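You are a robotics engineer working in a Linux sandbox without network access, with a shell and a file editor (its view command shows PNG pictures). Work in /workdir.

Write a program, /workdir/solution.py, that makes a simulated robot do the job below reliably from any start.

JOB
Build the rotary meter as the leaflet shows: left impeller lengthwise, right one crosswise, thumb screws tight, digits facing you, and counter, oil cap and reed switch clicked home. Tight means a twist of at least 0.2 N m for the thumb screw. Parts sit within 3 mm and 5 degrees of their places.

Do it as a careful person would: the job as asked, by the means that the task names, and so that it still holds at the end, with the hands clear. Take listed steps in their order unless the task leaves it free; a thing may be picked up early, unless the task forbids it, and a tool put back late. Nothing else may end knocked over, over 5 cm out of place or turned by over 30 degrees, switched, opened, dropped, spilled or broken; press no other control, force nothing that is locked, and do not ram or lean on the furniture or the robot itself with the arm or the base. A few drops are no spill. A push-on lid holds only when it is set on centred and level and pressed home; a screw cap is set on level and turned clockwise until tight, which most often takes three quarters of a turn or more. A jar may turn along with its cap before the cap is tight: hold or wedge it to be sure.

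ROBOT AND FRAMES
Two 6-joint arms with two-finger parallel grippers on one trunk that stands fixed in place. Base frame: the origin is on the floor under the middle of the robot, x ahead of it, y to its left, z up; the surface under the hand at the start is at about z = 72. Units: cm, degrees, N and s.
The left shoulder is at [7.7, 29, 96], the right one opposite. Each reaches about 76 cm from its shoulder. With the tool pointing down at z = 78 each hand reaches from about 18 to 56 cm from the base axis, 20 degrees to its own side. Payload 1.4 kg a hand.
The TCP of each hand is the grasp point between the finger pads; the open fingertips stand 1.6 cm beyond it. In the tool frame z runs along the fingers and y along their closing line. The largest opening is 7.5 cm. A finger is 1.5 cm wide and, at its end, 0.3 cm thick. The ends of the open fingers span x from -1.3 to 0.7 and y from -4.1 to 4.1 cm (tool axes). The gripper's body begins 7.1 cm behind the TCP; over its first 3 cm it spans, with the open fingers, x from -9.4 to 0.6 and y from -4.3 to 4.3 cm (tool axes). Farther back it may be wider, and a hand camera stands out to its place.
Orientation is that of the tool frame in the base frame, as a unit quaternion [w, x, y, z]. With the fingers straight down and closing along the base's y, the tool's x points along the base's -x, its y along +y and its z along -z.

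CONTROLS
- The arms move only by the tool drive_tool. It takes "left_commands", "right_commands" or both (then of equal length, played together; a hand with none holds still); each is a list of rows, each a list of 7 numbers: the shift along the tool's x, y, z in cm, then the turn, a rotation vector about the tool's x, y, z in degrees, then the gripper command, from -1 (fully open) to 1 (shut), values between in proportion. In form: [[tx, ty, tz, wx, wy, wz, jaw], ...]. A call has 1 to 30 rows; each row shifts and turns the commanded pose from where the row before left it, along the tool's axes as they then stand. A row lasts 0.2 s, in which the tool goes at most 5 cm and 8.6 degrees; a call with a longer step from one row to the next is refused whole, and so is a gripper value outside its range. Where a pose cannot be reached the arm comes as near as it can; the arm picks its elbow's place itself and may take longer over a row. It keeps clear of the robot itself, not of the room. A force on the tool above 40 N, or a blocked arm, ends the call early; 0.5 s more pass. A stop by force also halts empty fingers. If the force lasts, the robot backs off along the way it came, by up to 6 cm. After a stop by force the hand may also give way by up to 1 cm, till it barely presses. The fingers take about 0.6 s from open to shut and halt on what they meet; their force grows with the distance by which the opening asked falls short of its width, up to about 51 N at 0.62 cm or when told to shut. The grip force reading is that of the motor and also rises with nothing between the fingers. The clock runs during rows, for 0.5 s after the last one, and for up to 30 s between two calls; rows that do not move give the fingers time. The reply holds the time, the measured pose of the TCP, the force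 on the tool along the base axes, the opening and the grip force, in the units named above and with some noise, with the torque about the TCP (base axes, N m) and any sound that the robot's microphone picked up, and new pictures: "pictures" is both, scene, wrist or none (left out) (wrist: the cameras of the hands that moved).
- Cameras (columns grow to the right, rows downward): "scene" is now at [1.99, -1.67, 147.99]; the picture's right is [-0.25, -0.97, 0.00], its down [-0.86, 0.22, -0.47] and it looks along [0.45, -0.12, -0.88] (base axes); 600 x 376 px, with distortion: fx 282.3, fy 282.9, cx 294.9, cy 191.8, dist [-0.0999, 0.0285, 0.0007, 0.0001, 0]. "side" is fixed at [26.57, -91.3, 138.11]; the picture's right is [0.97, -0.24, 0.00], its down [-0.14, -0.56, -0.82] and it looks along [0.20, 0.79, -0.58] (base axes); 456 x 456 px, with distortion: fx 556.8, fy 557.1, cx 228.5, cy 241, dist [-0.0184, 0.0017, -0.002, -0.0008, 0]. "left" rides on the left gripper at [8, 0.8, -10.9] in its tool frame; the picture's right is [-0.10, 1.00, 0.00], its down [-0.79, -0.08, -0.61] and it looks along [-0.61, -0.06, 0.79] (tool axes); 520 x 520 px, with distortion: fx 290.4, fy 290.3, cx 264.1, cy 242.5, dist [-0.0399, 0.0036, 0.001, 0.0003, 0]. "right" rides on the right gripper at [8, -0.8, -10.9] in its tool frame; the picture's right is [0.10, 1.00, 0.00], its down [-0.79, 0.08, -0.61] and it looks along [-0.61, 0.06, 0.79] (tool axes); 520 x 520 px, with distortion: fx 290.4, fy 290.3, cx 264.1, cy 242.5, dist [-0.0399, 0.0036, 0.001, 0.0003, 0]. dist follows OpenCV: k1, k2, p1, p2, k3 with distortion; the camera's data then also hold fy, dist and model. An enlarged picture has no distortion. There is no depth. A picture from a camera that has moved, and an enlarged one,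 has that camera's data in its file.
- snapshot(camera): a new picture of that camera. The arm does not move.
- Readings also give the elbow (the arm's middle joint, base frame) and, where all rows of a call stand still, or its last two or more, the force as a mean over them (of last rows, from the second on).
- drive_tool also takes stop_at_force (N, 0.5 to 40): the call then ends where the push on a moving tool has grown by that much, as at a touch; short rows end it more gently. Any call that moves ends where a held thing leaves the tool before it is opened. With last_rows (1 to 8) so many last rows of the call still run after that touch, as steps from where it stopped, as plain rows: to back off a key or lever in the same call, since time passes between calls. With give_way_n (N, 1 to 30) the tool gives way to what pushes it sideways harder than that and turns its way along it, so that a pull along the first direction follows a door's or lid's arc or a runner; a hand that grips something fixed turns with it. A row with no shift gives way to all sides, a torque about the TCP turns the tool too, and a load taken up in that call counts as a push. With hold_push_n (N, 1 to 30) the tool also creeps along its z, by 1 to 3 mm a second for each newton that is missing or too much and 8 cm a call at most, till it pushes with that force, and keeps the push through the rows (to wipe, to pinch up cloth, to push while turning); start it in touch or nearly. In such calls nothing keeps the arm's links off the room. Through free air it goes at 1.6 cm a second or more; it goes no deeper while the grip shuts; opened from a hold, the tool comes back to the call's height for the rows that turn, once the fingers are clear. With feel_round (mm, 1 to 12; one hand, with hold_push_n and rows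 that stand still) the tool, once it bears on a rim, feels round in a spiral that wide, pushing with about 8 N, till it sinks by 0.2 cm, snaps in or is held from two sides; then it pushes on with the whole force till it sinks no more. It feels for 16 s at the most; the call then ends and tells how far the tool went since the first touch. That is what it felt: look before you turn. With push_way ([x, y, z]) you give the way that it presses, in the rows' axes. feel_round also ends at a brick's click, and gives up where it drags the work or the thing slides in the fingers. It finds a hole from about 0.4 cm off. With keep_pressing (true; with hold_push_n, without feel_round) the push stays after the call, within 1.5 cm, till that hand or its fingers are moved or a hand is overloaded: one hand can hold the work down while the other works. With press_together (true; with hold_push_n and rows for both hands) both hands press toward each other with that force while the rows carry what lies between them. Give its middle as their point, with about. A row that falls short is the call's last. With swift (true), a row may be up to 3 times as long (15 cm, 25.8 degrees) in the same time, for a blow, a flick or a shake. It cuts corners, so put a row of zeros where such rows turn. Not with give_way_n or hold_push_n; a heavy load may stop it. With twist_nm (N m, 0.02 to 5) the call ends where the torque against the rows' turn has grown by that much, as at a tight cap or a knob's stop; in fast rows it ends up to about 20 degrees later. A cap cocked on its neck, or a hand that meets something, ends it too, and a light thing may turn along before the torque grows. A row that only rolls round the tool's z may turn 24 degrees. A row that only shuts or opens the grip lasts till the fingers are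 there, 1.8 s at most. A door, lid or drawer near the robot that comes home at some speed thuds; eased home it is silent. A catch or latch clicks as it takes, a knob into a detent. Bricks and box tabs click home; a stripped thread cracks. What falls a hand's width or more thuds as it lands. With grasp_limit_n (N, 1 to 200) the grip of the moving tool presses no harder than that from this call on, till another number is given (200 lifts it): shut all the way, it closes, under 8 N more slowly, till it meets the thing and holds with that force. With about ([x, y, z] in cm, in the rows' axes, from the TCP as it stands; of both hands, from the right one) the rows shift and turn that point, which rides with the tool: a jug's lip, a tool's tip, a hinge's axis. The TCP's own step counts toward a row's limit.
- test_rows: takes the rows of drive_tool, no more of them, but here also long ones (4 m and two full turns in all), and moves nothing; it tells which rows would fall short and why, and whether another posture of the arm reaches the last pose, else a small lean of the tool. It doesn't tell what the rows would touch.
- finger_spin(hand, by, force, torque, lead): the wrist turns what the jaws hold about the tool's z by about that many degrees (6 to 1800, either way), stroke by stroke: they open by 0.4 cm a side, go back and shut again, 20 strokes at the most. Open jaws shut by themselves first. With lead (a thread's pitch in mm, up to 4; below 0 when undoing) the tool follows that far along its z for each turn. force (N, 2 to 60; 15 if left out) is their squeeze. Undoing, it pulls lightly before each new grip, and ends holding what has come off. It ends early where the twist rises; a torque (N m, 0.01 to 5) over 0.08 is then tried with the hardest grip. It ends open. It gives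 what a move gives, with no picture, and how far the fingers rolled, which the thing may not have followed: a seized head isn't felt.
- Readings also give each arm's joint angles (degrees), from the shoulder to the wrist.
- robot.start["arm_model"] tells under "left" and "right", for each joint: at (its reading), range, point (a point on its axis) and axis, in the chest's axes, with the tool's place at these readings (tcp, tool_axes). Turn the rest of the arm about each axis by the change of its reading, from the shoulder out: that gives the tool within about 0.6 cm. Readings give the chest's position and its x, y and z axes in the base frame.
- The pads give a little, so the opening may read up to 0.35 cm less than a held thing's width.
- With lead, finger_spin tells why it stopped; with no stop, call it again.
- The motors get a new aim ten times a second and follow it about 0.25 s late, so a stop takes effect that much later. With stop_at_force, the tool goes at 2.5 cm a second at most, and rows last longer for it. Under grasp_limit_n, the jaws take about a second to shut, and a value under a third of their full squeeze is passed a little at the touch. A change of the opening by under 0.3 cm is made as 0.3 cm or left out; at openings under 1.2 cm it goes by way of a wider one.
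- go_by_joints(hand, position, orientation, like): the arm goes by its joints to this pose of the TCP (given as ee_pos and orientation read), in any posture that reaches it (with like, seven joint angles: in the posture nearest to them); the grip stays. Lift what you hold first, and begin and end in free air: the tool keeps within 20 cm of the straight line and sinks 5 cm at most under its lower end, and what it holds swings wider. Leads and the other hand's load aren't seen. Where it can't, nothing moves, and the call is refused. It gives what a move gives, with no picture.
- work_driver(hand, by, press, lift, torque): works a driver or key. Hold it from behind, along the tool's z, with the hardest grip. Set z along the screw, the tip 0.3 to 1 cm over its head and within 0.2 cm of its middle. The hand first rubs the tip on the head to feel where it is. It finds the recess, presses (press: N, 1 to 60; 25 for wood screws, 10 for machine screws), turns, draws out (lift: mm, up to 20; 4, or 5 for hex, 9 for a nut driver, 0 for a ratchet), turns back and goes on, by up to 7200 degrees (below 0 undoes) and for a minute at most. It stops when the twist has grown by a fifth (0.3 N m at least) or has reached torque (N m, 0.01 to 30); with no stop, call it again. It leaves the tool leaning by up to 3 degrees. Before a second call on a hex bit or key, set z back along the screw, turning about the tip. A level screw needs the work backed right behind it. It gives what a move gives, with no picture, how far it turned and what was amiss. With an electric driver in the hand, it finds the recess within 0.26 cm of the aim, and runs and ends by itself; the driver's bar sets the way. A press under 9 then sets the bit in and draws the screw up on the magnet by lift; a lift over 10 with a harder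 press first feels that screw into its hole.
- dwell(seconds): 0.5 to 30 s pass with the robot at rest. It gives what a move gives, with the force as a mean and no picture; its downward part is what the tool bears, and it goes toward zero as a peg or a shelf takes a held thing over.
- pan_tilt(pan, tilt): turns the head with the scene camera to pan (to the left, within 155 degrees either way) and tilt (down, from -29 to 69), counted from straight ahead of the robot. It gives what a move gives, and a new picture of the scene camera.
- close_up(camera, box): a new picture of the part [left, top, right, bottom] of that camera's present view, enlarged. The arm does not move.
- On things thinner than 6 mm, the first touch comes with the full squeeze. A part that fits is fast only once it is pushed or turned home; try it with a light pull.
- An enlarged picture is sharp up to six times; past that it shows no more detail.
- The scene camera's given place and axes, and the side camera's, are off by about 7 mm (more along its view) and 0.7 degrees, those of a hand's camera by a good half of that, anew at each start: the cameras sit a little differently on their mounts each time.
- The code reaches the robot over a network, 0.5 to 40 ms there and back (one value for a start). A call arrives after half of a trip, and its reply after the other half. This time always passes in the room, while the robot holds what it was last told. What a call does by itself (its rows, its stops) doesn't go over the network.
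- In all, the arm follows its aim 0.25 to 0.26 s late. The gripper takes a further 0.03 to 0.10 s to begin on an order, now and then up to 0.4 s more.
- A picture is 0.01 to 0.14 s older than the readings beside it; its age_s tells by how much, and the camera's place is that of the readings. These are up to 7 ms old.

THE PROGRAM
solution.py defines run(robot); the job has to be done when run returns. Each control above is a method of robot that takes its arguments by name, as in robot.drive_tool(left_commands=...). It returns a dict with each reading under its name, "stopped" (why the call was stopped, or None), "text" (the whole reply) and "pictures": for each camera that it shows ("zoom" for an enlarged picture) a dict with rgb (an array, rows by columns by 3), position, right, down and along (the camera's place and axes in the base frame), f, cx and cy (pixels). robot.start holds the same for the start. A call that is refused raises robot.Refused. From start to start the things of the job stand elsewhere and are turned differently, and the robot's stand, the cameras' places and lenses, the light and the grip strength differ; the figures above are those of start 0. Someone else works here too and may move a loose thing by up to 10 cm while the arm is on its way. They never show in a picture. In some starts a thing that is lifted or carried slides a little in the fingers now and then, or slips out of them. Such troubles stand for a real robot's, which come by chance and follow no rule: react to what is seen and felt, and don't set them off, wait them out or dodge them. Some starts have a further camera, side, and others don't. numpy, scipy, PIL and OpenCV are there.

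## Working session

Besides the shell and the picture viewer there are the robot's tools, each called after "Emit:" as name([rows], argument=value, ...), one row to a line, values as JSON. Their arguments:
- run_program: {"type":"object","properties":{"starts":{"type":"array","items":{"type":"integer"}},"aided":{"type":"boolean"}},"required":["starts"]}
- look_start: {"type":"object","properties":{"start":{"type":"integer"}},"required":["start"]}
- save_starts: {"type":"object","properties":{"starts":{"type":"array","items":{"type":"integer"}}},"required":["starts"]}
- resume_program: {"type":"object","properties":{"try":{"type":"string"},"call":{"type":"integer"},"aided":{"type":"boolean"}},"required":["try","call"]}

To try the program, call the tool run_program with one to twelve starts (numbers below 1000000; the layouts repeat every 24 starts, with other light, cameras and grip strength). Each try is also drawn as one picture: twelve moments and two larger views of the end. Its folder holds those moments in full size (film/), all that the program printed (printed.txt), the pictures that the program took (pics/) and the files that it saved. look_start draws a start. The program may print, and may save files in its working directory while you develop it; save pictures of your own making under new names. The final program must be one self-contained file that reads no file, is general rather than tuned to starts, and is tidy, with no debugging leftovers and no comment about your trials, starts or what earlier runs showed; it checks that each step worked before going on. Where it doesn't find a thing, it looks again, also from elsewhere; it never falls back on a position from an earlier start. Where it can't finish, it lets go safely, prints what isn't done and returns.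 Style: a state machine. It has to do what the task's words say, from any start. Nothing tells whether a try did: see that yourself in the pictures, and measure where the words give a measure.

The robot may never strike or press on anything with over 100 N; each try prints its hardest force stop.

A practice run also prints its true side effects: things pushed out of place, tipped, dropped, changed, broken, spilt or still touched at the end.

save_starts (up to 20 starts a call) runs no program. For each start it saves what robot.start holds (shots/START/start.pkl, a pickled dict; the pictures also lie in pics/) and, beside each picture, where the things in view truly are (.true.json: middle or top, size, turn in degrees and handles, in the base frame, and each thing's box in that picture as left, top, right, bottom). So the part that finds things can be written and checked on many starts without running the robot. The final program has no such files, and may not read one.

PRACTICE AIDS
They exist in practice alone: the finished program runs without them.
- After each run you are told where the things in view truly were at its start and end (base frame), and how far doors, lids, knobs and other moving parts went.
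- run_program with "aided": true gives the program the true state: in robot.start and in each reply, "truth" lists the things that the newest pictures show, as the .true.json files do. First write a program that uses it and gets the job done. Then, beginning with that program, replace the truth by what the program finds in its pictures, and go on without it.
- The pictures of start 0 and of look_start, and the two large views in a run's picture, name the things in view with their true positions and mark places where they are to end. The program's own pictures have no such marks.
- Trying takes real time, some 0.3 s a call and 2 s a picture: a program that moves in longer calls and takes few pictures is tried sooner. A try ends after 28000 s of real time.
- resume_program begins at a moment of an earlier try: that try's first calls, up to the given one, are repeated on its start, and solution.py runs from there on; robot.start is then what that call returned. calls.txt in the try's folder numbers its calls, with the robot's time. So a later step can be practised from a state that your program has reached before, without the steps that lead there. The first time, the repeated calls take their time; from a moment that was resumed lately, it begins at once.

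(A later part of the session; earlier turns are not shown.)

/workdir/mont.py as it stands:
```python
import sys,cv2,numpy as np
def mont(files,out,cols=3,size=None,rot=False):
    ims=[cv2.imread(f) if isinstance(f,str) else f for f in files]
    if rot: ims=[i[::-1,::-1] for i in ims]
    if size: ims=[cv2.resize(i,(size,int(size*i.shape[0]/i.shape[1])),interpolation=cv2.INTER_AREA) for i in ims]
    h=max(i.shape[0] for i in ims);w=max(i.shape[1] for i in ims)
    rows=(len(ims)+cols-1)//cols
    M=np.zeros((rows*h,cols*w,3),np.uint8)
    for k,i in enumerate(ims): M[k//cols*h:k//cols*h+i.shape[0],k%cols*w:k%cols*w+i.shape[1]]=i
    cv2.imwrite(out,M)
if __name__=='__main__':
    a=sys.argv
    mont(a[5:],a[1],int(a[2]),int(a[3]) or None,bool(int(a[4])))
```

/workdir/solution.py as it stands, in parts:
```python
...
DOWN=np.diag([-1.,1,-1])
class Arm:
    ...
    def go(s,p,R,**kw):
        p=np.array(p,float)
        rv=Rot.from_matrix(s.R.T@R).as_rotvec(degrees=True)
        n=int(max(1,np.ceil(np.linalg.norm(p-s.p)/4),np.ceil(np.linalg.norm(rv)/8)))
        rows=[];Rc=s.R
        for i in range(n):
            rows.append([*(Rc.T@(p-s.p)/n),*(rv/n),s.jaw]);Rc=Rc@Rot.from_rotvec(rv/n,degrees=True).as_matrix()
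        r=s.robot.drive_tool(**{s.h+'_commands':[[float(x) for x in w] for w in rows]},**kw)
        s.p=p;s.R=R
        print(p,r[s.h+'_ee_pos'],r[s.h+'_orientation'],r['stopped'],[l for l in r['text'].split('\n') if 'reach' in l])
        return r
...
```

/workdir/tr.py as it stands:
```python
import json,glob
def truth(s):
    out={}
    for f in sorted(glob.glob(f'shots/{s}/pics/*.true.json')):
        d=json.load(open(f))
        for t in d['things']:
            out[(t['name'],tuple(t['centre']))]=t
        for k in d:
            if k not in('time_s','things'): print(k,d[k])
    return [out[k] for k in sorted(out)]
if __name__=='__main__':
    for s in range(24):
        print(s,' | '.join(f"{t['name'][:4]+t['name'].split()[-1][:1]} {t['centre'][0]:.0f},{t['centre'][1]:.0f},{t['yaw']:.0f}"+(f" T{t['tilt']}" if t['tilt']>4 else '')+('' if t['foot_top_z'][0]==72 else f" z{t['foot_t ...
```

View /tmp/m.png

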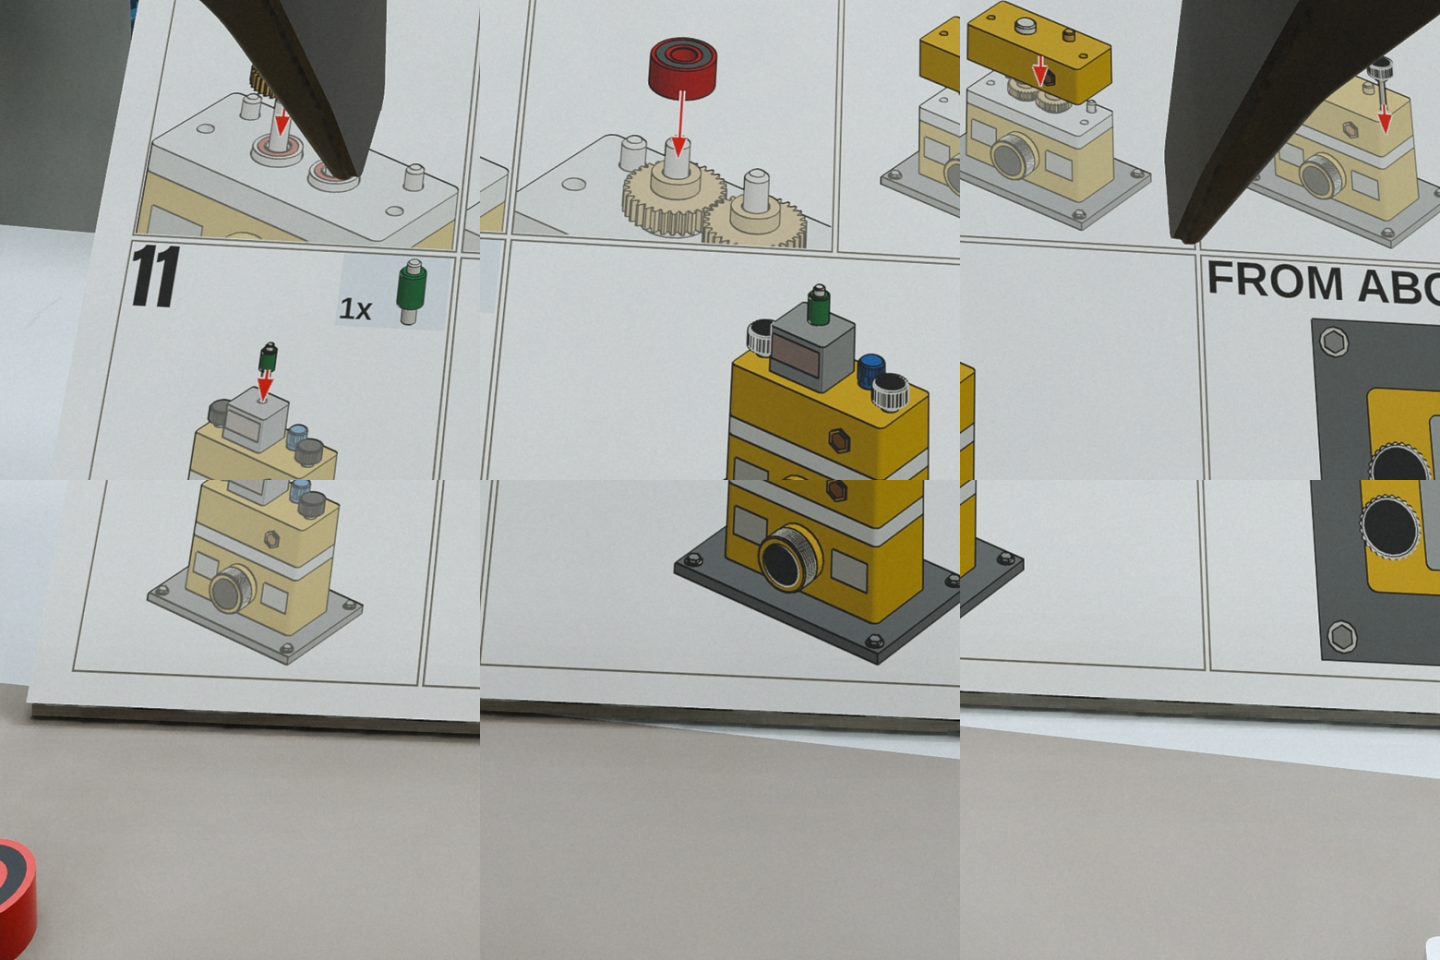

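```bash
cd /workdir; python3 - <<'E'
s=open('solution.py').read()
s=s[:s.index('def run')]+'''
def px(p,P):
    d=np.array(P)-p['position']
    return p['cx']+p['f']*d@p['right']/(d@p['along']),p['cy']+p['f']*d@p['down']/(d@p['along'])
def run(robot):
    a=Arm(robot,'right')
    r=a.go((52,-12,98),Rot.from_euler('y',-25,degrees=True).as_matrix()@DOWN)
    r=a.go((52,-12,104),Rot.from_euler('y',-62,degrees=True).as_matrix()@DOWN,pictures='wrist')
    for u in (90,260):
      for v in (70,):
        robot.close_up(camera='right',box=[u,v,u+180,v+180])
'''
open('solution.py','w').write(s)
E
```

```text
(no output)
```

Emit:
run_program(starts=[0])

```text
start 0: the program ran to its end; ended at 3 s after 4 calls; force stops 0; side effects: none; picture: runs/005_start0/film.png
truly, at the start (base frame, cm): impeller middle [55.5, 15.0, 77.6], turned -65.0 degrees; dowel pin middle [41.5, 16.0, 74.2], turned -90.0 degrees; ball bearing middle [64.5, 17.8, 72.6], turned -167.0 degrees; timing gear middle [28.4, -3.6, 72.7], turned 30.0 degrees; impeller middle [55.5, 6.0, 77.6], turned -125.0 degrees; dowel pin middle [41.5, 10.5, 74.2], turned -90.0 degrees; ball bearing middle [28.6, 16.5, 72.6], turned 9.0 degrees; timing gear middle [34.8, 16.7, 72.7], turned -134.0 degrees; head plate middle [52.8, -30.2, 72.7], turned -105.0 degrees; magnet coupling middle [56.5, 0.0, 72.6], turned -107.0 degrees; gear cover middle [38.9, -30.9, 74.4], turned 86.0 degrees; thumb screw middle [48.1, 14.8, 76.6], turned -90.0 degrees; thumb screw middle [48.4, 1.4, 73.5], turned 74.0 degrees; oil cap middle [29.6, -14.9, 72.9], turned 25.0 degrees; counter middle [30.8, -41.9, 73.8], turned -8.0 degrees; reed switch middle [40.5, 1.7, 74.0], turned -144.0 degrees
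truly, at the end (base frame, cm): impeller middle [55.5, 15.0, 77.6], turned -65.0 degrees; dowel pin middle [41.5, 16.0, 74.2], turned -90.0 degrees; ball bearing middle [64.5, 17.8, 72.6], turned -167.0 degrees; timing gear middle [28.4, -3.6, 72.7], turned 30.0 degrees; impeller middle [55.5, 6.0, 77.6], turned -125.0 degrees; dowel pin middle [41.5, 10.5, 74.2], turned -90.0 degrees; ball bearing middle [28.6, 16.5, 72.6], turned 9.0 degrees; timing gear middle [34.8, 16.7, 72.7], turned -134.0 degrees; head plate middle [52.8, -30.2, 72.7], turned -105.0 degrees; magnet coupling middle [56.5, 0.0, 72.6], turned -107.0 degrees; gear cover middle [38.9, -30.9, 74.4], turned 86.0 degrees; thumb screw middle [48.1, 14.8, 76.6], turned -90.0 degrees; thumb screw middle [48.4, 1.4, 73.5], turned 74.0 degrees; oil cap middle [29.6, -14.9, 72.9], turned 25.0 degrees; counter middle [30.8, -41.9, 73.8], turned -8.0 degrees; reed switch middle [40.5, 1.7, 74.0], turned -144.0 degrees
[ 52. -12.  98.] [50.88, -11.91, 98.13] [0.202, 0.006, 0.979, 0.008] None []
[ 52. -12. 104.] [51.68, -12.07, 102.14] [0.483, -0.003, 0.875, 0.003] None []
```

```bash
cd /workdir; P=runs/005_start0/pics; python3 mont.py /tmp/m.png 2 720 1 $P/004_zoom.png $P/003_zoom.png
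```

```text
(no output)
```

View /tmp/m.png

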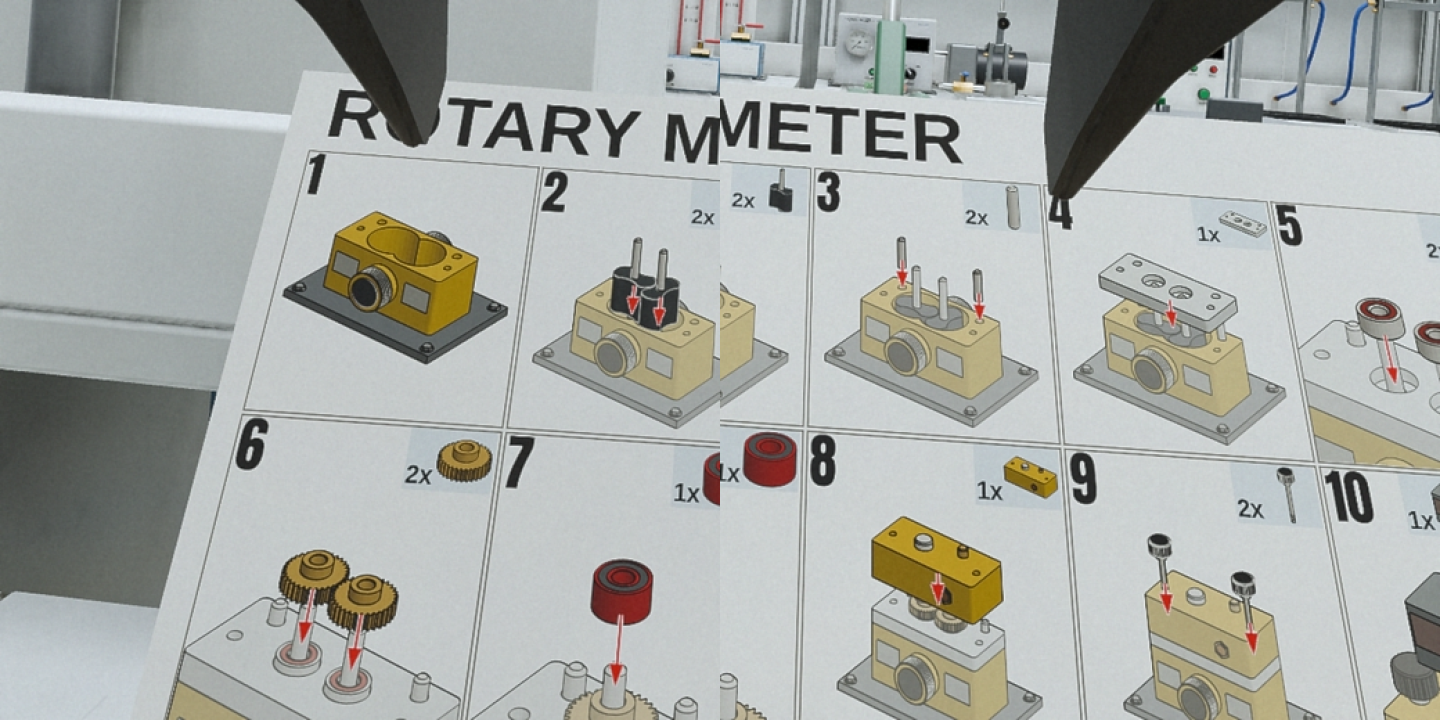

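```bash
cd /workdir
cat > devlog.py <<'E'
import pickle,time
class Log:
    def __init__(s,robot):
        s._r=robot;s.start=robot.start;s.Refused=robot.Refused;s._f=open('log.pkl','wb');s.n=0;s._dump('start',{},robot.start,0)
    def _dump(s,name,kw,r,dt):
        r=dict(r);r['pictures']={k:{a:b for a,b in v.items() if a!='rgb'} for k,v in (r.get('pictures') or {}).items()}
        pickle.dump((s.n,name,kw,r,dt),s._f);s._f.flush()
    def __getattr__(s,name):
        f=getattr(s._r,name)
        def g(**kw):
            t=time.time();s.n+=1;r=f(**kw);s._dump(name,kw,r,time.time()-t);return r
        return g
def load(d):
    f=open(d+'/log.pkl','rb');L=[]
    while True:
        try:L.append(pickle.load(f))
        except EOFError:return L
E
python3 - <<'E'
s=open('solution.py').read()
s=s[:s.index('def run')].replace("        print(p,r","        if 0: print(p,r")+open('devlog.py').read()+'''
def run(robot):
    robot=Log(robot)
    a=Arm(robot,'right')
    r=a.go((43,-13,88),DOWN)
    for i in range(4): robot.dwell(seconds=0.5)
    for i in range(4): a.go(a.p,a.R)
    for ax in range(3):
        for sg,n in((1,12),(-1,16)):
            for i in range(n): a.go(a.p+sg*0.1*np.eye(3)[ax],a.R)
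    for i in range(3):
        a.go((35,-25,92),Rot.from_euler('y',-30,degrees=True).as_matrix()@DOWN); a.go(a.p,a.R);robot.dwell(seconds=2)
        a.go((43,-13,88),DOWN); a.go(a.p,a.R);robot.dwell(seconds=2)
    print(robot.test_rows(right_commands=[[-30,0,0,0,0,0,-1]]))
'''
open('solution.py','w').write(s)
E
```

```text
(no output)
```

Emit:
run_program(starts=[0,1], aided=true)

```text
start 0: the program ran to its end; ended at 96 s after 112 calls; force stops 0; side effects: none; picture: runs/006_start0/film.png
truly, at the start (base frame, cm): impeller middle [55.5, 15.0, 77.6], turned -65.0 degrees; dowel pin middle [41.5, 16.0, 74.2], turned -90.0 degrees; ball bearing middle [64.5, 17.8, 72.6], turned -167.0 degrees; timing gear middle [28.4, -3.6, 72.7], turned 30.0 degrees; impeller middle [55.5, 6.0, 77.6], turned -125.0 degrees; dowel pin middle [41.5, 10.5, 74.2], turned -90.0 degrees; ball bearing middle [28.6, 16.5, 72.6], turned 9.0 degrees; timing gear middle [34.8, 16.7, 72.7], turned -134.0 degrees; head plate middle [52.8, -30.2, 72.7], turned -105.0 degrees; magnet coupling middle [56.5, 0.0, 72.6], turned -107.0 degrees; gear cover middle [38.9, -30.9, 74.4], turned 86.0 degrees; thumb screw middle [48.1, 14.8, 76.6], turned -90.0 degrees; thumb screw middle [48.4, 1.4, 73.5], turned 74.0 degrees; oil cap middle [29.6, -14.9, 72.9], turned 25.0 degrees; counter middle [30.8, -41.9, 73.8], turned -8.0 degrees; reed switch middle [40.5, 1.7, 74.0], turned -144.0 degrees
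truly, at the end (base frame, cm): impeller middle [55.5, 15.0, 77.6], turned -65.0 degrees; dowel pin middle [41.5, 16.0, 74.2], turned -90.0 degrees; ball bearing middle [64.5, 17.8, 72.6], turned -167.0 degrees; timing gear middle [28.4, -3.6, 72.7], turned 30.0 degrees; impeller middle [55.5, 6.0, 77.6], turned -125.0 degrees; dowel pin middle [41.5, 10.5, 74.2], turned -90.0 degrees; ball bearing middle [28.6, 16.5, 72.6], turned 9.0 degrees; timing gear middle [34.8, 16.7, 72.7], turned -134.0 degrees; head plate middle [52.8, -30.2, 72.7], turned -105.0 degrees; magnet coupling middle [56.5, 0.0, 72.6], turned -107.0 degrees; gear cover middle [38.9, -30.9, 74.4], turned 86.0 degrees; thumb screw middle [48.1, 14.8, 76.6], turned -90.0 degrees; thumb screw middle [48.4, 1.4, 73.5], turned 74.0 degrees; oil cap middle [29.6, -14.9, 72.9], turned 25.0 degrees; counter middle [30.8, -41.9, 73.8], turned -8.0 degrees; reed switch middle [40.5, 1.7, 74.0], turned -144.0 degrees
 'text': 'right hand would fall short: row 1 (row 1: joint 4 at its end (1 is at the shoulder); short by 23.5 cm and 0.0 degrees; no clear posture reaches the last pose from here)', 'right hand would fall short': 'row 1 (row 1: joint 4 at its end (1 is at the shoulder); short by 23.5 cm and 0.0 degrees; no clear posture reaches the last pose from here)', 'truth': [{'name': 'impeller', 'centre': [55.5, 15.0, 77.6], 'size': [4.6, 2.3, 9.5], 'yaw': -65.0, 'tilt': 0, 'foot_top_z': [72.8, 82.3]}, {'name': 'dowel pin', 'centre': [41.5, 16.0, 74.2], 'size': [0.8, 0.8, 3.6], 'yaw': -90.0, 'tilt': 0, 'foot_top_z': [72.4, 76.0]}, {'name': 'ball bearing', 'centre': [64.5, 17.8, 72.6], 'size': [2.2, 2.2, 1.1], 'yaw': -167.0, 'tilt': 0, 'foot_top_z': [72.0, 73.1]}, {'name': 'timing gear', 'centre': [28.4, -3.6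, 72.7], 'size': [3.1, 3.1, 1.4], 'yaw': 30.0, 'tilt': 0, 'foot_top_z': [72.0, 73.4]}, {'name': 'impeller', 'centre': [55.5, 6.0, 77.6], 'size': [4.6, 2.3, 9.5], 'yaw': -125.0, 'tilt': 0, 'foot_top_z': [72.8, 82.3]}, {'name': 'dowel pin', 'centre': [41.5, 10.5, 74.2], 'size': [0.8, 0.8, 3.6], 'yaw': -90.0, 'tilt': 0, 'foot_top_z': [72.4, 76.0]}, {'name': 'ball bearing', 'centre': [28.6, 16.5, 72.6], 'size': [2.2, 2.2, 1.1], 'yaw': 9.0, 'tilt': 0, 'foot_top_z': [72.0, 73.1]}, {'name': 'timing gear', 'centre': [34.8, 16.7, 72.7], 'size': [3.1, 3.1, 1.4], 'yaw': -134.0, 'tilt': 0, 'foot_top_z': [72.0, 73.4]}, {'name': 'head plate', 'centre': [52.8, -30.2, 72.7], 'size': [12.8, 5.9, 1.4], 'yaw': -105.0, 'tilt': 0, 'foot_top_z': [72.0, 73.4]}, {'name': 'magnet coupling', 'centre': [56.5, 0.0, 72.6], 'size': [2.2, 2.2, 1.2], 'yaw': -107.0, 'tilt': 0, 'foot_top_z': [72.0, 73.2]}, {'name': 'gear cover', 'centre': [38.9, -30.9, 74.4], 'size': [12.8, 5.9, 4.9], 'yaw': 86.0, 'tilt': 0, 'foot_top_z': [72.0, 76.9]}, {'name': 'thumb screw', 'centre': [48.1, 14.8, 76.6], 'size': [2.4, 2.4, 8.3], 'yaw': -90.0, 'tilt': 3, 'foot_top_z': [72.3, 80.8]}, {'name': 'thumb screw', 'centre': [48.4, 1.4, 73.5], 'size': [2.4, 2.4, 8.3], 'yaw': 74.0, 'tilt': 95, 'foot_top_z': [71.8, 75.3]}, {'name': 'oil cap', 'centre': [29.6, -14.9, 72.9], 'size': [1.8, 1.8, 1.8], 'yaw': 25.0, 'tilt': 0, 'foot_top_z': [72.0, 73.8]}, {'name': 'counter', 'centre': [30.8, -41.9, 73.8], 'size': [4.6, 4.0, 3.6], 'yaw': -8.0, 'tilt': 0, 'foot_top_z': [72.0, 75.6]}, {'name': 'reed switch', 'centre': [40.5, 1.7, 74.0], 'size': [1.5, 1.5, 4.0], 'yaw': -144.0, 'tilt': 0, 'foot_top_z': [72.0, 76.0]}], 'pictures': {}}

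start 1: the program ran to its end; ended at 99 s after 112 calls; force stops 0; side effects: none; picture: runs/006_start1/film.png
truly, at the start (base frame, cm): impeller middle [70.3, 3.5, 73.1], turned 110.0 degrees; dowel pin middle [46.5, 6.0, 74.2], turned -90.0 degrees; ball bearing middle [35.5, -20.8, 72.6], turned 26.0 degrees; timing gear middle [37.6, -14.4, 72.7], turned 39.0 degrees; impeller middle [63.4, -15.0, 73.1], turned 16.0 degrees; dowel pin middle [46.5, 0.5, 74.2], turned -90.0 degrees; ball bearing middle [34.1, -26.0, 72.6], turned 32.0 degrees; timing gear middle [61.1, -25.7, 72.7], turned -54.0 degrees; head plate middle [49.6, -43.2, 72.7], turned 78.0 degrees; magnet coupling middle [39.7, 0.8, 72.6], turned 57.0 degrees; gear cover middle [43.5, -25.9, 74.5], turned 99.0 degrees; thumb screw middle [53.1, 4.8, 76.6], turned -90.0 degrees; thumb screw middle [52.6, -9.8, 72.8], turned -70.0 degrees; oil cap middle [32.1, -31.6, 72.9], turned -141.0 degrees; counter middle [39.4, -44.4, 73.8], turned 164.0 degrees; reed switch middle [41.3, -7.6, 74.0], turned 81.0 degrees
truly, at the end (base frame, cm): impeller middle [70.3, 3.5, 73.1], turned 110.0 degrees; dowel pin middle [46.5, 6.0, 74.2], turned -90.0 degrees; ball bearing middle [35.5, -20.8, 72.6], turned 26.0 degrees; timing gear middle [37.6, -14.4, 72.7], turned 39.0 degrees; impeller middle [63.4, -15.0, 73.1], turned 16.0 degrees; dowel pin middle [46.5, 0.5, 74.2], turned -90.0 degrees; ball bearing middle [34.1, -26.0, 72.6], turned 32.0 degrees; timing gear middle [61.1, -25.7, 72.7], turned -54.0 degrees; head plate middle [49.6, -43.2, 72.7], turned 78.0 degrees; magnet coupling middle [39.7, 0.8, 72.6], turned 57.0 degrees; gear cover middle [43.5, -25.9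, 74.5], turned 99.0 degrees; thumb screw middle [53.1, 4.8, 76.6], turned -90.0 degrees; thumb screw middle [52.6, -9.8, 72.8], turned -70.0 degrees; oil cap middle [32.1, -31.6, 72.9], turned -141.0 degrees; counter middle [39.4, -44.4, 73.8], turned 164.0 degrees; reed switch middle [41.3, -7.6, 74.0], turned 81.0 degrees
 'text': 'right hand would fall short: row 1 (row 1: joint 4 at its end (1 is at the shoulder); short by 23.6 cm and 0.0 degrees; no clear posture reaches the last pose from here)', 'right hand would fall short': 'row 1 (row 1: joint 4 at its end (1 is at the shoulder); short by 23.6 cm and 0.0 degrees; no clear posture reaches the last pose from here)', 'truth': [{'name': 'impeller', 'centre': [70.3, 3.5, 73.1], 'size': [4.6, 2.3, 9.5], 'yaw': 110.0, 'tilt': 90, 'foot_top_z': [72.0, 74.3]}, {'name': 'dowel pin', 'centre': [46.5, 6.0, 74.2], 'size': [0.8, 0.8, 3.6], 'yaw': -90.0, 'tilt': 0, 'foot_top_z': [72.4, 76.0]}, {'name': 'ball bearing', 'centre': [35.5, -20.8, 72.6], 'size': [2.2, 2.2, 1.1], 'yaw': 26.0, 'tilt': 0, 'foot_top_z': [72.0, 73.1]}, {'name': 'timing gear', 'centre': [37.6, -14.4, 72.7], 'size': [3.1, 3.1, 1.4], 'yaw': 39.0, 'tilt': 0, 'foot_top_z': [72.0, 73.4]}, {'name': 'impeller', 'centre': [63.4, -15.0, 73.1], 'size': [4.6, 2.3, 9.5], 'yaw': 16.0, 'tilt': 90, 'foot_top_z': [72.0, 74.3]}, {'name': 'dowel pin', 'centre': [46.5, 0.5, 74.2], 'size': [0.8, 0.8, 3.6], 'yaw': -90.0, 'tilt': 0, 'foot_top_z': [72.4, 76.0]}, {'name': 'ball bearing', 'centre': [34.1, -26.0, 72.6], 'size': [2.2, 2.2, 1.1], 'yaw': 32.0, 'tilt': 0, 'foot_top_z': [72.0, 73.1]}, {'name': 'timing gear', 'centre': [61.1, -25.7, 72.7], 'size': [3.1, 3.1, 1.4], 'yaw': -54.0, 'tilt': 0, 'foot_top_z': [72.0, 73.4]}, {'name': 'head plate', 'centre': [49.6, -43.2, 72.7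], 'size': [12.8, 5.9, 1.4], 'yaw': 78.0, 'tilt': 0, 'foot_top_z': [72.0, 73.4]}, {'name': 'magnet coupling', 'centre': [39.7, 0.8, 72.6], 'size': [2.2, 2.2, 1.2], 'yaw': 57.0, 'tilt': 0, 'foot_top_z': [72.0, 73.2]}, {'name': 'gear cover', 'centre': [43.5, -25.9, 74.5], 'size': [12.8, 5.9, 4.9], 'yaw': 99.0, 'tilt': 1, 'foot_top_z': [72.0, 77.0]}, {'name': 'thumb screw', 'centre': [53.1, 4.8, 76.6], 'size': [2.4, 2.4, 8.3], 'yaw': -90.0, 'tilt': 3, 'foot_top_z': [72.3, 80.8]}, {'name': 'thumb screw', 'centre': [52.6, -9.8, 72.8], 'size': [2.4, 2.4, 8.3], 'yaw': -70.0, 'tilt': 82, 'foot_top_z': [70.7, 75.0]}, {'name': 'oil cap', 'centre': [32.1, -31.6, 72.9], 'size': [1.8, 1.8, 1.8], 'yaw': -141.0, 'tilt': 0, 'foot_top_z': [72.0, 73.8]}, {'name': 'counter', 'centre': [39.4, -44.4, 73.8], 'size': [4.6, 4.0, 3.6], 'yaw': 164.0, 'tilt': 0, 'foot_top_z': [72.0, 75.6]}, {'name': 'reed switch', 'centre': [41.3, -7.6, 74.0], 'size': [1.5, 1.5, 4.0], 'yaw': 81.0, 'tilt': 0, 'foot_top_z': [72.0, 76.0]}], 'pictures': {}}
```

```bash
cd /workdir; cat > kin0.py <<'E'
import numpy as np, cv2
from scipy.spatial.transform import Rotation as Rot
def rot(q): return Rot.from_quat([q[1],q[2],q[3],q[0]]).as_matrix()
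def rv(v): return cv2.Rodrigues(np.asarray(v,float))[0]
def vr(R): return Rot.from_matrix(R).as_rotvec()
I=[0,1,3,4,5,6]
class Kin:
    def __init__(s,m):
        s.at=np.radians(np.array(m['at'])[I]);s.lim=np.radians(np.array(m['range'])[I])
        s.pt=np.array(m['point'])[I]+[0,-0.01,96.02];s.ax=np.array(m['axis'])[I];s.ax/=np.linalg.norm(s.ax,axis=1)[:,None]
        s.p0=np.array(m['tcp'])+[0,-0.01,96.02];s.R0=Rot.from_matrix(np.array(m['tool_axes']).T).as_matrix()
    def fk(s,q,full=False):
        R=np.eye(3);t=np.zeros(3);P=[];A=[]
        for j in range(6):
            P.append(R@s.pt[j]+t);A.append(R@s.ax[j])
            Rj=rv(s.ax[j]*(q[j]-s.at[j]));t=t+R@(s.pt[j]-Rj@s.pt[j]);R=R@Rj
        p=R@s.p0+t
        if full: return p,R@s.R0,np.array(P),np.array(A)
        return p,R@s.R0
    def ik(s,p,R,q):
        q=q.copy()
        for i in range(30):
            pc,Rc,P,A=s.fk(q,True)
            J=np.vstack([np.cross(A,pc-P).T,A.T]);e=np.r_[p-pc,vr(R@Rc.T)]
            d=np.linalg.solve(J,e);q+=d*min(1,0.3/max(1e-9,abs(d).max()))
            if abs(d).max()<1e-7:break
        return q
E
cat > /tmp/a.py <<'E'
import sys;sys.path.insert(0,'/workdir')
from kin0 import *;from devlog import load
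np.set_printoptions(precision=2,suppress=True,linewidth=200)
L=load(sys.argv[1]);s=L[0][3];k=Kin(s['arm_model']['right'])
if len(sys.argv)>2:
  for h in('left','right'):
    kk=Kin(s['arm_model'][h]);print(*kk.fk(np.radians([0,0,90,0,90,0]),True),sep='\n')
p=np.array(s['right_ee_pos']);R=rot(s['right_orientation'])
for n,name,kw,r,dt in L[1:-1]:
    for w in kw.get('right_commands',[]):
        p=p+R@np.array(w[:3]);R=R@rv(np.radians(w[3:6]))
    q=np.radians(np.array(r['right_joint angles'])[I])
    qm=k.ik(np.array(r['right_ee_pos']),rot(r['right_orientation']),q);qc=k.ik(p,R,q)
    if n<10 and n%2 or 10<=n<94 and n%3==0 or 94<=n<100 or n>108:print(n,name[:5],'%.2f'%dt,p,np.array(r['right_ee_pos']),np.degrees(qc-qm),np.array(r['right_ft_force']))
E
python3 /tmp/a.py runs/006_start0 1; ls -l --time-style=full-iso runs/006*/log.pkl runs/006*/solution.py
```

```text
[ 56.53  29.99 124.02]
[[ 0.  0.  1.]
 [ 0.  1. -0.]
 [-1.  0.  0.]]
[[  6.    29.99  91.93]
 [  8.    29.98  96.02]
 [  8.    29.99 122.41]
 [ 32.5   29.98 128.42]
 [ 39.89  29.99 132.38]
 [ 43.43  29.99 128.42]]
[[ 0.  0. -1.]
 [ 0.  1.  0.]
 [ 0.  1.  0.]
 [ 0.  1. -0.]
 [-0.  0.  1.]
 [-1.  0. -0.]]
[ 56.53 -30.   124.01]
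[[-0. -0.  1.]
 [ 0.  1.  0.]
 [-1.  0. -0.]]
[[  6.   -30.01  91.93]
 [  8.   -30.01  96.02]
 [  8.   -30.   122.43]
 [ 32.5  -30.01 128.42]
 [ 39.9  -30.01 132.37]
 [ 43.43 -30.01 128.42]]
[[ 0.  0.  1.]
 [-0.  1.  0.]
 [-0.  1.  0.]
 [-0.  1.  0.]
 [ 0.  0. -1.]
 [ 1.  0.  0.]]
1 drive 1.47 [ 43. -13.  88.] [ 42.29 -13.35  88.26] [-0.27  1.12 -1.41 -0.72 -1.19 -1.43] [-6.7 -3.2 -1.5]
3 dwell 0.67 [ 43. -13.  88.] [ 42.44 -13.31  88.33] [-0.19  1.11 -1.18 -0.59 -0.97 -1.  ] [-6.1 -2.  -1.3]
5 dwell 0.65 [ 43. -13.  88.] [ 42.46 -13.31  88.34] [-0.18  1.06 -1.08 -0.64 -0.97 -0.99] [-5.2 -1.1  0.3]
7 drive 0.58 [ 43. -13.  88.] [ 42.48 -13.3   88.36] [-0.19  1.01 -0.95 -0.72 -0.97 -0.99] [-5.3 -1.2 -1.1]
9 drive 0.62 [ 43. -13.  88.] [ 42.5  -13.29  88.36] [-0.21  1.07 -1.03 -0.59 -1.01 -1.01] [-5.3 -2.2 -0.3]
12 drive 0.75 [ 43.3 -13.   88. ] [ 42.99 -13.11  88.57] [-0.3   1.37 -0.95 -0.21 -0.96 -1.11] [-6.6 -1.6 -1.3]
15 drive 0.64 [ 43.6 -13.   88. ] [ 43.21 -13.06  88.45] [-0.43  1.6  -1.61  0.33 -1.01 -1.11] [-7.9 -2.9 -0.6]
18 drive 0.61 [ 43.9 -13.   88. ] [ 43.81 -12.87  88.47] [-0.49  1.56 -1.4   0.93 -0.95 -1.06] [-8.9 -2.6 -1.5]
21 drive 1.43 [ 44.2 -13.   88. ] [ 44.28 -12.89  88.45] [-0.42  1.41 -1.17  1.06 -1.04 -0.98] [-8.7 -2.9 -1.9]
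24 drive 0.60 [ 43.9 -13.   88. ] [ 44.31 -12.87  88.48] [-0.3   0.68  0.2   0.53 -1.08 -0.86] [-0.8  1.1 -0.2]
27 drive 0.60 [ 43.6 -13.   88. ] [ 44.06 -12.95  88.24] [-0.14 -0.1   0.92  0.03 -0.97 -0.71] [3.5 1.6 1.7]
30 drive 0.60 [ 43.3 -13.   88. ] [ 43.59 -13.09  87.88] [-0.1  -0.83  1.19 -0.55 -1.04 -0.56] [5.2 2.7 1. ]
33 drive 0.67 [ 43. -13.  88.] [ 43.   -13.31  87.37] [ 0.05 -1.6   1.1  -1.03 -0.98 -0.43] [6.8 2.9 1. ]
36 drive 0.67 [ 42.7 -13.   88. ] [ 42.67 -13.36  87.04] [ 0.07 -2.19  1.25 -1.1  -1.01 -0.29] [7.3 2.6 0. ]
39 drive 0.65 [ 42.6 -12.8  88. ] [ 42.44 -13.34  86.94] [ 0.24 -1.99  0.62 -0.88 -0.92 -0.01] [5.1 1.4 0.6]
42 drive 0.56 [ 42.6 -12.5  88. ] [ 42.43 -13.29  86.93] [ 0.53 -1.72  0.14 -0.67 -0.92  0.28] [ 3.5  0.5 -1.2]
45 drive 1.37 [ 42.6 -12.2  88. ] [ 42.33 -13.07  86.97] [ 0.54 -1.4  -0.31 -0.54 -0.92  0.64] [ 3.7  0.2 -1.4]
48 drive 0.55 [ 42.6 -11.9  88. ] [ 42.22 -12.83  86.97] [ 0.52 -1.09 -0.84 -0.33 -0.91  0.96] [ 0.  -1.4 -0.8]
51 drive 0.65 [ 42.6 -12.   88. ] [ 42.23 -12.74  87.01] [ 0.28 -1.19 -0.56 -0.4  -0.95  0.83] [ 0.6  0.6 -1.4]
54 drive 0.65 [ 42.6 -12.3  88. ] [ 42.28 -12.81  87.02] [ 0.07 -1.37 -0.21 -0.43 -0.89  0.51] [ 2.   0.7 -1.4]
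57 drive 0.66 [ 42.6 -12.6  88. ] [ 42.34 -12.93  87.05] [-0.11 -1.67  0.38 -0.71 -0.9   0.22] [3.7 1.  0.5]
60 drive 0.67 [ 42.6 -12.9  88. ] [ 42.37 -12.96  87.08] [-0.4  -1.99  0.99 -1.   -0.9  -0.19] [ 5.4  3.3 -0.3]
63 drive 0.62 [ 42.6 -13.2  88. ] [ 42.38 -13.11  87.06] [-0.57 -2.15  1.22 -1.07 -0.9  -0.47] [6.8 3.7 0.2]
66 drive 0.59 [ 42.6 -13.4  88.1] [ 42.34 -13.38  87.02] [-0.48 -2.3   1.09 -1.04 -0.92 -0.73] [ 6.3  3.7 -0.2]
69 drive 1.14 [ 42.6 -13.4  88.4] [ 42.33 -13.42  87.18] [-0.41 -2.11  0.48 -0.46 -0.87 -0.66] [4.9 3.  0.7]
72 drive 0.65 [ 42.6 -13.4  88.7] [ 42.3  -13.43  87.22] [-0.42 -2.12 -0.11  0.13 -0.86 -0.66] [ 3.6  2.3 -1.8]
75 drive 0.58 [ 42.6 -13.4  89. ] [ 42.33 -13.43  87.34] [-0.42 -2.12 -0.5   0.63 -0.91 -0.66] [ 1.5  1.7 -1.7]
78 drive 0.68 [ 42.6 -13.4  89.1] [ 42.34 -13.44  87.38] [-0.36 -2.1  -0.67  0.82 -0.81 -0.6 ] [ 0.2  1.6 -3. ]
81 drive 0.61 [ 42.6 -13.4  88.8] [ 42.38 -13.42  87.38] [-0.38 -2.   -0.13  0.29 -0.85 -0.62] [ 4.7  2.2 -0.6]
84 drive 0.65 [ 42.6 -13.4  88.5] [ 42.42 -13.42  87.38] [-0.33 -1.82  0.28 -0.15 -0.79 -0.68] [ 5.4  3.  -0.8]
87 drive 0.59 [ 42.6 -13.4  88.2] [ 42.42 -13.42  87.4 ] [-0.34 -1.71  0.82 -0.81 -0.79 -0.58] [ 3.6  2.7 -0.1]
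90 drive 0.61 [ 42.6 -13.4  87.9] [ 42.47 -13.42  87.32] [-0.29 -1.58  1.13 -1.1  -0.73 -0.53] [5.3 3.  0.1]
93 drive 1.21 [ 42.6 -13.4  87.6] [ 42.31 -13.49  86.96] [-0.31 -1.33  0.55 -0.91 -0.79 -0.55] [6.2 2.1 1.2]
94 drive 1.17 [ 35. -25.  92.] [ 34.01 -24.42  92.03] [-0.83 -0.25  1.13 -3.62  0.73 -1.86] [2.8 1.8 1.7]
95 drive 0.62 [ 35. -25.  92.] [ 34.7  -24.34  92.21] [-0.86 -0.21  0.98 -1.71  0.62 -1.19] [2.4 2.2 1.8]
96 dwell 1.76 [ 35. -25.  92.] [ 34.68 -24.37  92.18] [-0.8  -0.17  0.88 -1.64  0.64 -1.13] [2.7 2.2 1.5]
97 drive 1.86 [ 43. -13.  88.] [ 44.27 -13.17  87.79] [ 0.13  1.48 -2.39  4.96 -1.61  1.1 ] [-5.  -2.7 -2. ]
98 drive 0.63 [ 43. -13.  88.] [ 43.07 -13.51  88.05] [ 0.13  1.4  -2.05  1.62 -1.26  0.6 ] [-6.9 -3.4 -0.7]
99 dwell 1.69 [ 43. -13.  88.] [ 43.08 -13.47  88.08] [ 0.12  1.4  -1.97  1.59 -1.15  0.59] [-7.2 -3.2 -1.4]
109 drive 1.80 [ 43. -13.  88.] [ 44.31 -13.28  88.06] [ 0.29  1.61 -1.98  4.42 -1.61  1.15] [-4.9 -3.1 -1.4]
110 drive 0.59 [ 43. -13.  88.] [ 43.19 -13.59  88.51] [ 0.31  1.53 -1.19  0.79 -1.19  0.78] [-7.  -4.4 -1.8]
111 dwell 1.67 [ 43. -13.  88.] [ 43.2  -13.57  88.52] [ 0.29  1.49 -1.1   0.74 -1.19  0.76] [-6.4 -3.9 -1.4]
-rw-r--r-- 1 agent agent 461521 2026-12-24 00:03:44.836220264 +0000 runs/006_start0/log.pkl
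-rw-r--r-- 1 agent agent   2376 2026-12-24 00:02:12.546250273 +0000 runs/006_start0/solution.py
-rw-r--r-- 1 agent agent 461357 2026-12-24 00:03:46.081455244 +0000 runs/006_start1/log.pkl
-rw-r--r-- 1 agent agent   2376 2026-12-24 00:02:10.128292533 +0000 runs/006_start1/solution.py
```

View /workdir/runs/006_start1/film.png

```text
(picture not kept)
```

```bash
cd /workdir; cat > plot.py <<'E'
import numpy as np,cv2
COL=[(200,0,0),(0,0,220),(0,150,0),(150,0,150),(0,140,200),(90,90,90)]
def panel(series,w=600,h=200,title='',dots=True,line=True):
    im=np.full((h,w,3),255,np.uint8)
    S=[(np.arange(len(s)),np.asarray(s)) if not isinstance(s,tuple) else (np.asarray(s[0]),np.asarray(s[1])) for s in series]
    x0=min(s[0].min() for s in S);x1=max(s[0].max() for s in S);y0=min(s[1].min() for s in S);y1=max(s[1].max() for s in S)+1e-9
    for k,(x,y) in enumerate(S):
        P=np.c_[45+(x-x0)/(x1-x0+1e-12)*(w-50),h-15-(y-y0)/(y1-y0)*(h-30)].astype(np.int32)
        if line:cv2.polylines(im,[P],False,COL[k%6],1)
        if dots:
            for p in P:cv2.circle(im,tuple(int(a) for a in p),1,COL[k%6],-1)
    for t,p in(('%.2f'%y1,(0,18)),('%.2f'%y0,(0,h-14)),(title,(w//2-30,11)),('%.2f'%x0,(45,h-2)),('%.2f'%x1,(w-50,h-2))):cv2.putText(im,t,p,0,0.38,(0,0,0),1,cv2.LINE_AA)
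    cv2.rectangle(im,(0,0),(w-1,h-1),(180,180,180))
    return im
E
cat > /tmp/a.py <<'E'
import sys;sys.path.insert(0,'/workdir')
from kin0 import *;from devlog import load;from plot import *;from mont import mont
ims=[]
for d in sys.argv[1:]:
  L=load(d);s=L[0][3];k=Kin(s['arm_model']['right'])
  p=np.array(s['right_ee_pos']);R=rot(s['right_orientation']);C=[];M=[]
  for n,name,kw,r,dt in L[1:94]:
    for w in kw.get('right_commands',[]):
        p=p+R@np.array(w[:3]);R=R@rv(np.radians(w[3:6]))
    q=np.radians(np.array(r['right_joint angles'])[I])
    M.append(k.ik(np.array(r['right_ee_pos']),rot(r['right_orientation']),q));C.append(k.ik(p,R,q))
  C=np.degrees(C);M=np.degrees(M)
  ims.append([panel([C[:,j],M[:,j]],title='j%d'%(j+1),h=160) for j in range(6)])
mont([i for p in zip(*ims) for i in p],'/tmp/m.png',2)
E
python3 /tmp/a.py runs/006_start0 runs/006_start1
```

```text
(no output)
```

View /tmp/m.png

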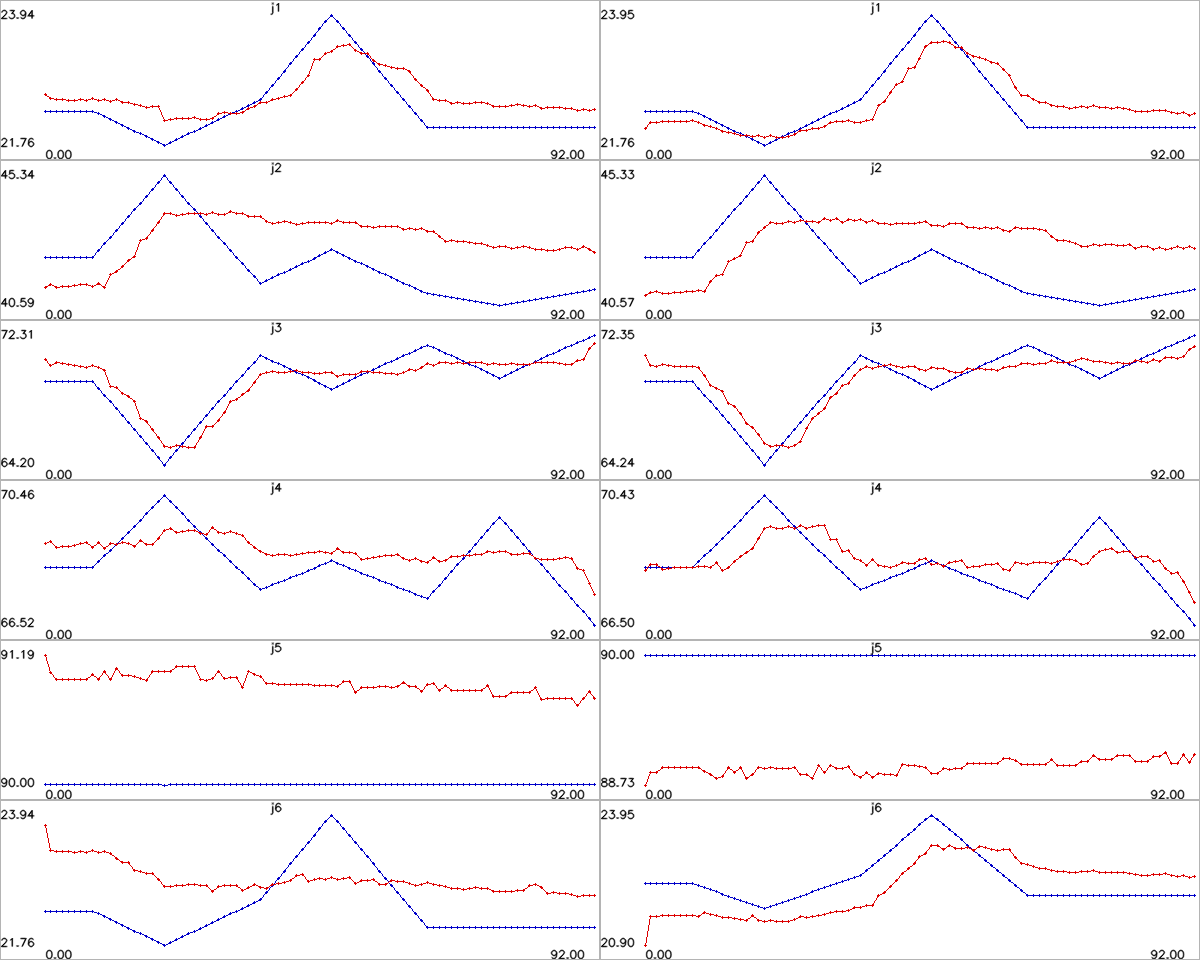

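```bash
cd /workdir; python3 - <<'E'
s=open('solution.py').read()
s=s[:s.index('def run')]+'''
def px(p,P):
    d=np.array(P)-p['position']
    return p['cx']+p['f']*d@p['right']/(d@p['along']),p['cy']+p['f']*d@p['down']/(d@p['along'])
def run(robot):
    robot=Log(robot)
    a=Arm(robot,'right');b=Arm(robot,'left')
    def ori(yaw,pitch): return Rot.from_euler('ZY',[yaw,-pitch],degrees=True).as_matrix()@DOWN
    def zoom(cam,pts,h):
        robot.dwell(seconds=0.5)
        p=robot.snapshot(camera=cam)['pictures'][cam]
        for P,hh in zip(pts,h):
            u,v=px(p,P);w=hh*(1.6 if cam=='scene' else 1)
            try: robot.close_up(camera=cam,box=[int(u-w),int(v-hh),int(u+w),int(v+hh)])
            except robot.Refused as e: print(e)
    b.go((20,50,98),ori(50,0));a.go((20,-50,98),ori(-50,0))
    robot.pan_tilt(pan=-15,tilt=60)
    zoom('scene',[(45,-13,75),(48,10,75),(46,-31,73),(31,-40,73)],[31]*4)
    b.go((52,12,90),ori(0,35))
    zoom('left',[(55.5,15,77.6),(48.1,14.8,77),(56.5,0,72.6)],[80,100,50])
    b.go((44,6,87),ori(-20,30))
    zoom('left',[(48.4,1.4,73.5),(41.5,10.5,74.5),(40.5,1.7,74)],[70,60,60])
    b.go((35,17,86),ori(0,15))
    zoom('left',[(34.8,16.7,72.7),(28.6,16.5,72.6)],[50,50])
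    b.go((20,50,98),ori(50,0))
    a.go((48,-13,93),ori(0,10))
    zoom('right',[(45,-13,76)],[110])
    a.go((42,-31,92),ori(0,25))
    zoom('right',[(39,-31,75),(52.8,-30.2,73)],[110,80])
    a.go((31,-45,86),ori(-90,20))
    zoom('right',[(30.8,-41.9,74)],[60])
    a.go((32,-15,86),ori(0,15))
    zoom('right',[(29.6,-14.9,73)],[50])
'''
open('solution.py','w').write(s)
E
```

```text
(no output)
```

Emit:
run_program(starts=[0])

```text
start 0: the program ran to its end; ended at 33 s after 44 calls; force stops 0; side effects: none; picture: runs/007_start0/film.png
truly, at the start (base frame, cm): impeller middle [55.5, 15.0, 77.6], turned -65.0 degrees; dowel pin middle [41.5, 16.0, 74.2], turned -90.0 degrees; ball bearing middle [64.5, 17.8, 72.6], turned -167.0 degrees; timing gear middle [28.4, -3.6, 72.7], turned 30.0 degrees; impeller middle [55.5, 6.0, 77.6], turned -125.0 degrees; dowel pin middle [41.5, 10.5, 74.2], turned -90.0 degrees; ball bearing middle [28.6, 16.5, 72.6], turned 9.0 degrees; timing gear middle [34.8, 16.7, 72.7], turned -134.0 degrees; head plate middle [52.8, -30.2, 72.7], turned -105.0 degrees; magnet coupling middle [56.5, 0.0, 72.6], turned -107.0 degrees; gear cover middle [38.9, -30.9, 74.4], turned 86.0 degrees; thumb screw middle [48.1, 14.8, 76.6], turned -90.0 degrees; thumb screw middle [48.4, 1.4, 73.5], turned 74.0 degrees; oil cap middle [29.6, -14.9, 72.9], turned 25.0 degrees; counter middle [30.8, -41.9, 73.8], turned -8.0 degrees; reed switch middle [40.5, 1.7, 74.0], turned -144.0 degrees
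truly, at the end (base frame, cm): impeller middle [55.5, 15.0, 77.6], turned -65.0 degrees; dowel pin middle [41.5, 16.0, 74.2], turned -90.0 degrees; ball bearing middle [64.5, 17.8, 72.6], turned -167.0 degrees; timing gear middle [28.4, -3.6, 72.7], turned 30.0 degrees; impeller middle [55.5, 6.0, 77.6], turned -125.0 degrees; dowel pin middle [41.5, 10.5, 74.2], turned -90.0 degrees; ball bearing middle [28.6, 16.5, 72.6], turned 9.0 degrees; timing gear middle [34.8, 16.7, 72.7], turned -134.0 degrees; head plate middle [52.8, -30.2, 72.7], turned -105.0 degrees; magnet coupling middle [56.5, 0.0, 72.6], turned -107.0 degrees; gear cover middle [38.9, -30.9, 74.4], turned 86.0 degrees; thumb screw middle [48.1, 14.8, 76.6], turned -90.0 degrees; thumb screw middle [48.4, 1.4, 73.5], turned 74.0 degrees; oil cap middle [29.6, -14.9, 72.9], turned 25.0 degrees; counter middle [30.8, -41.9, 73.8], turned -8.0 degrees; reed switch middle [40.5, 1.7, 74.0], turned -144.0 degrees
-129 is not a number from 0 to 520
-61 is not a number from 0 to 520
-9 is not a number from 0 to 520
-73 is not a number from 0 to 520
-59 is not a number from 0 to 520
-112 is not a number from 0 to 520
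-33 is not a number from 0 to 520
```

```bash
cd /workdir; F=$(ls runs/007_start0/pics/*zoom.png); echo $F | sed 's/runs.007_start0.pics.//g'; python3 mont.py /tmp/m.png 3 0 1 $(echo $F | cut -d' ' -f5-10);python3 mont.py /tmp/m2.png 4 440 1 $(echo $F | cut -d' ' -f11-18)
```

```text
007_zoom.png 008_zoom.png 009_zoom.png 010_zoom.png 014_zoom.png 015_zoom.png 020_zoom.png 024_zoom.png 034_zoom.png 042_zoom.pngTraceback (most recent call last):
  File "/workdir/mont.py", line 13, in <module>
    mont(a[5:],a[1],int(a[2]),int(a[3]) or None,bool(int(a[4])))
    ~~~~^^^^^^^^^^^^^^^^^^^^^^^^^^^^^^^^^^^^^^^^^^^^^^^^^^^^^^^^
  File "/workdir/mont.py", line 6, in mont
    h=max(i.shape[0] for i in ims);w=max(i.shape[1] for i in ims)
ValueError: max() iterable argument is empty
```

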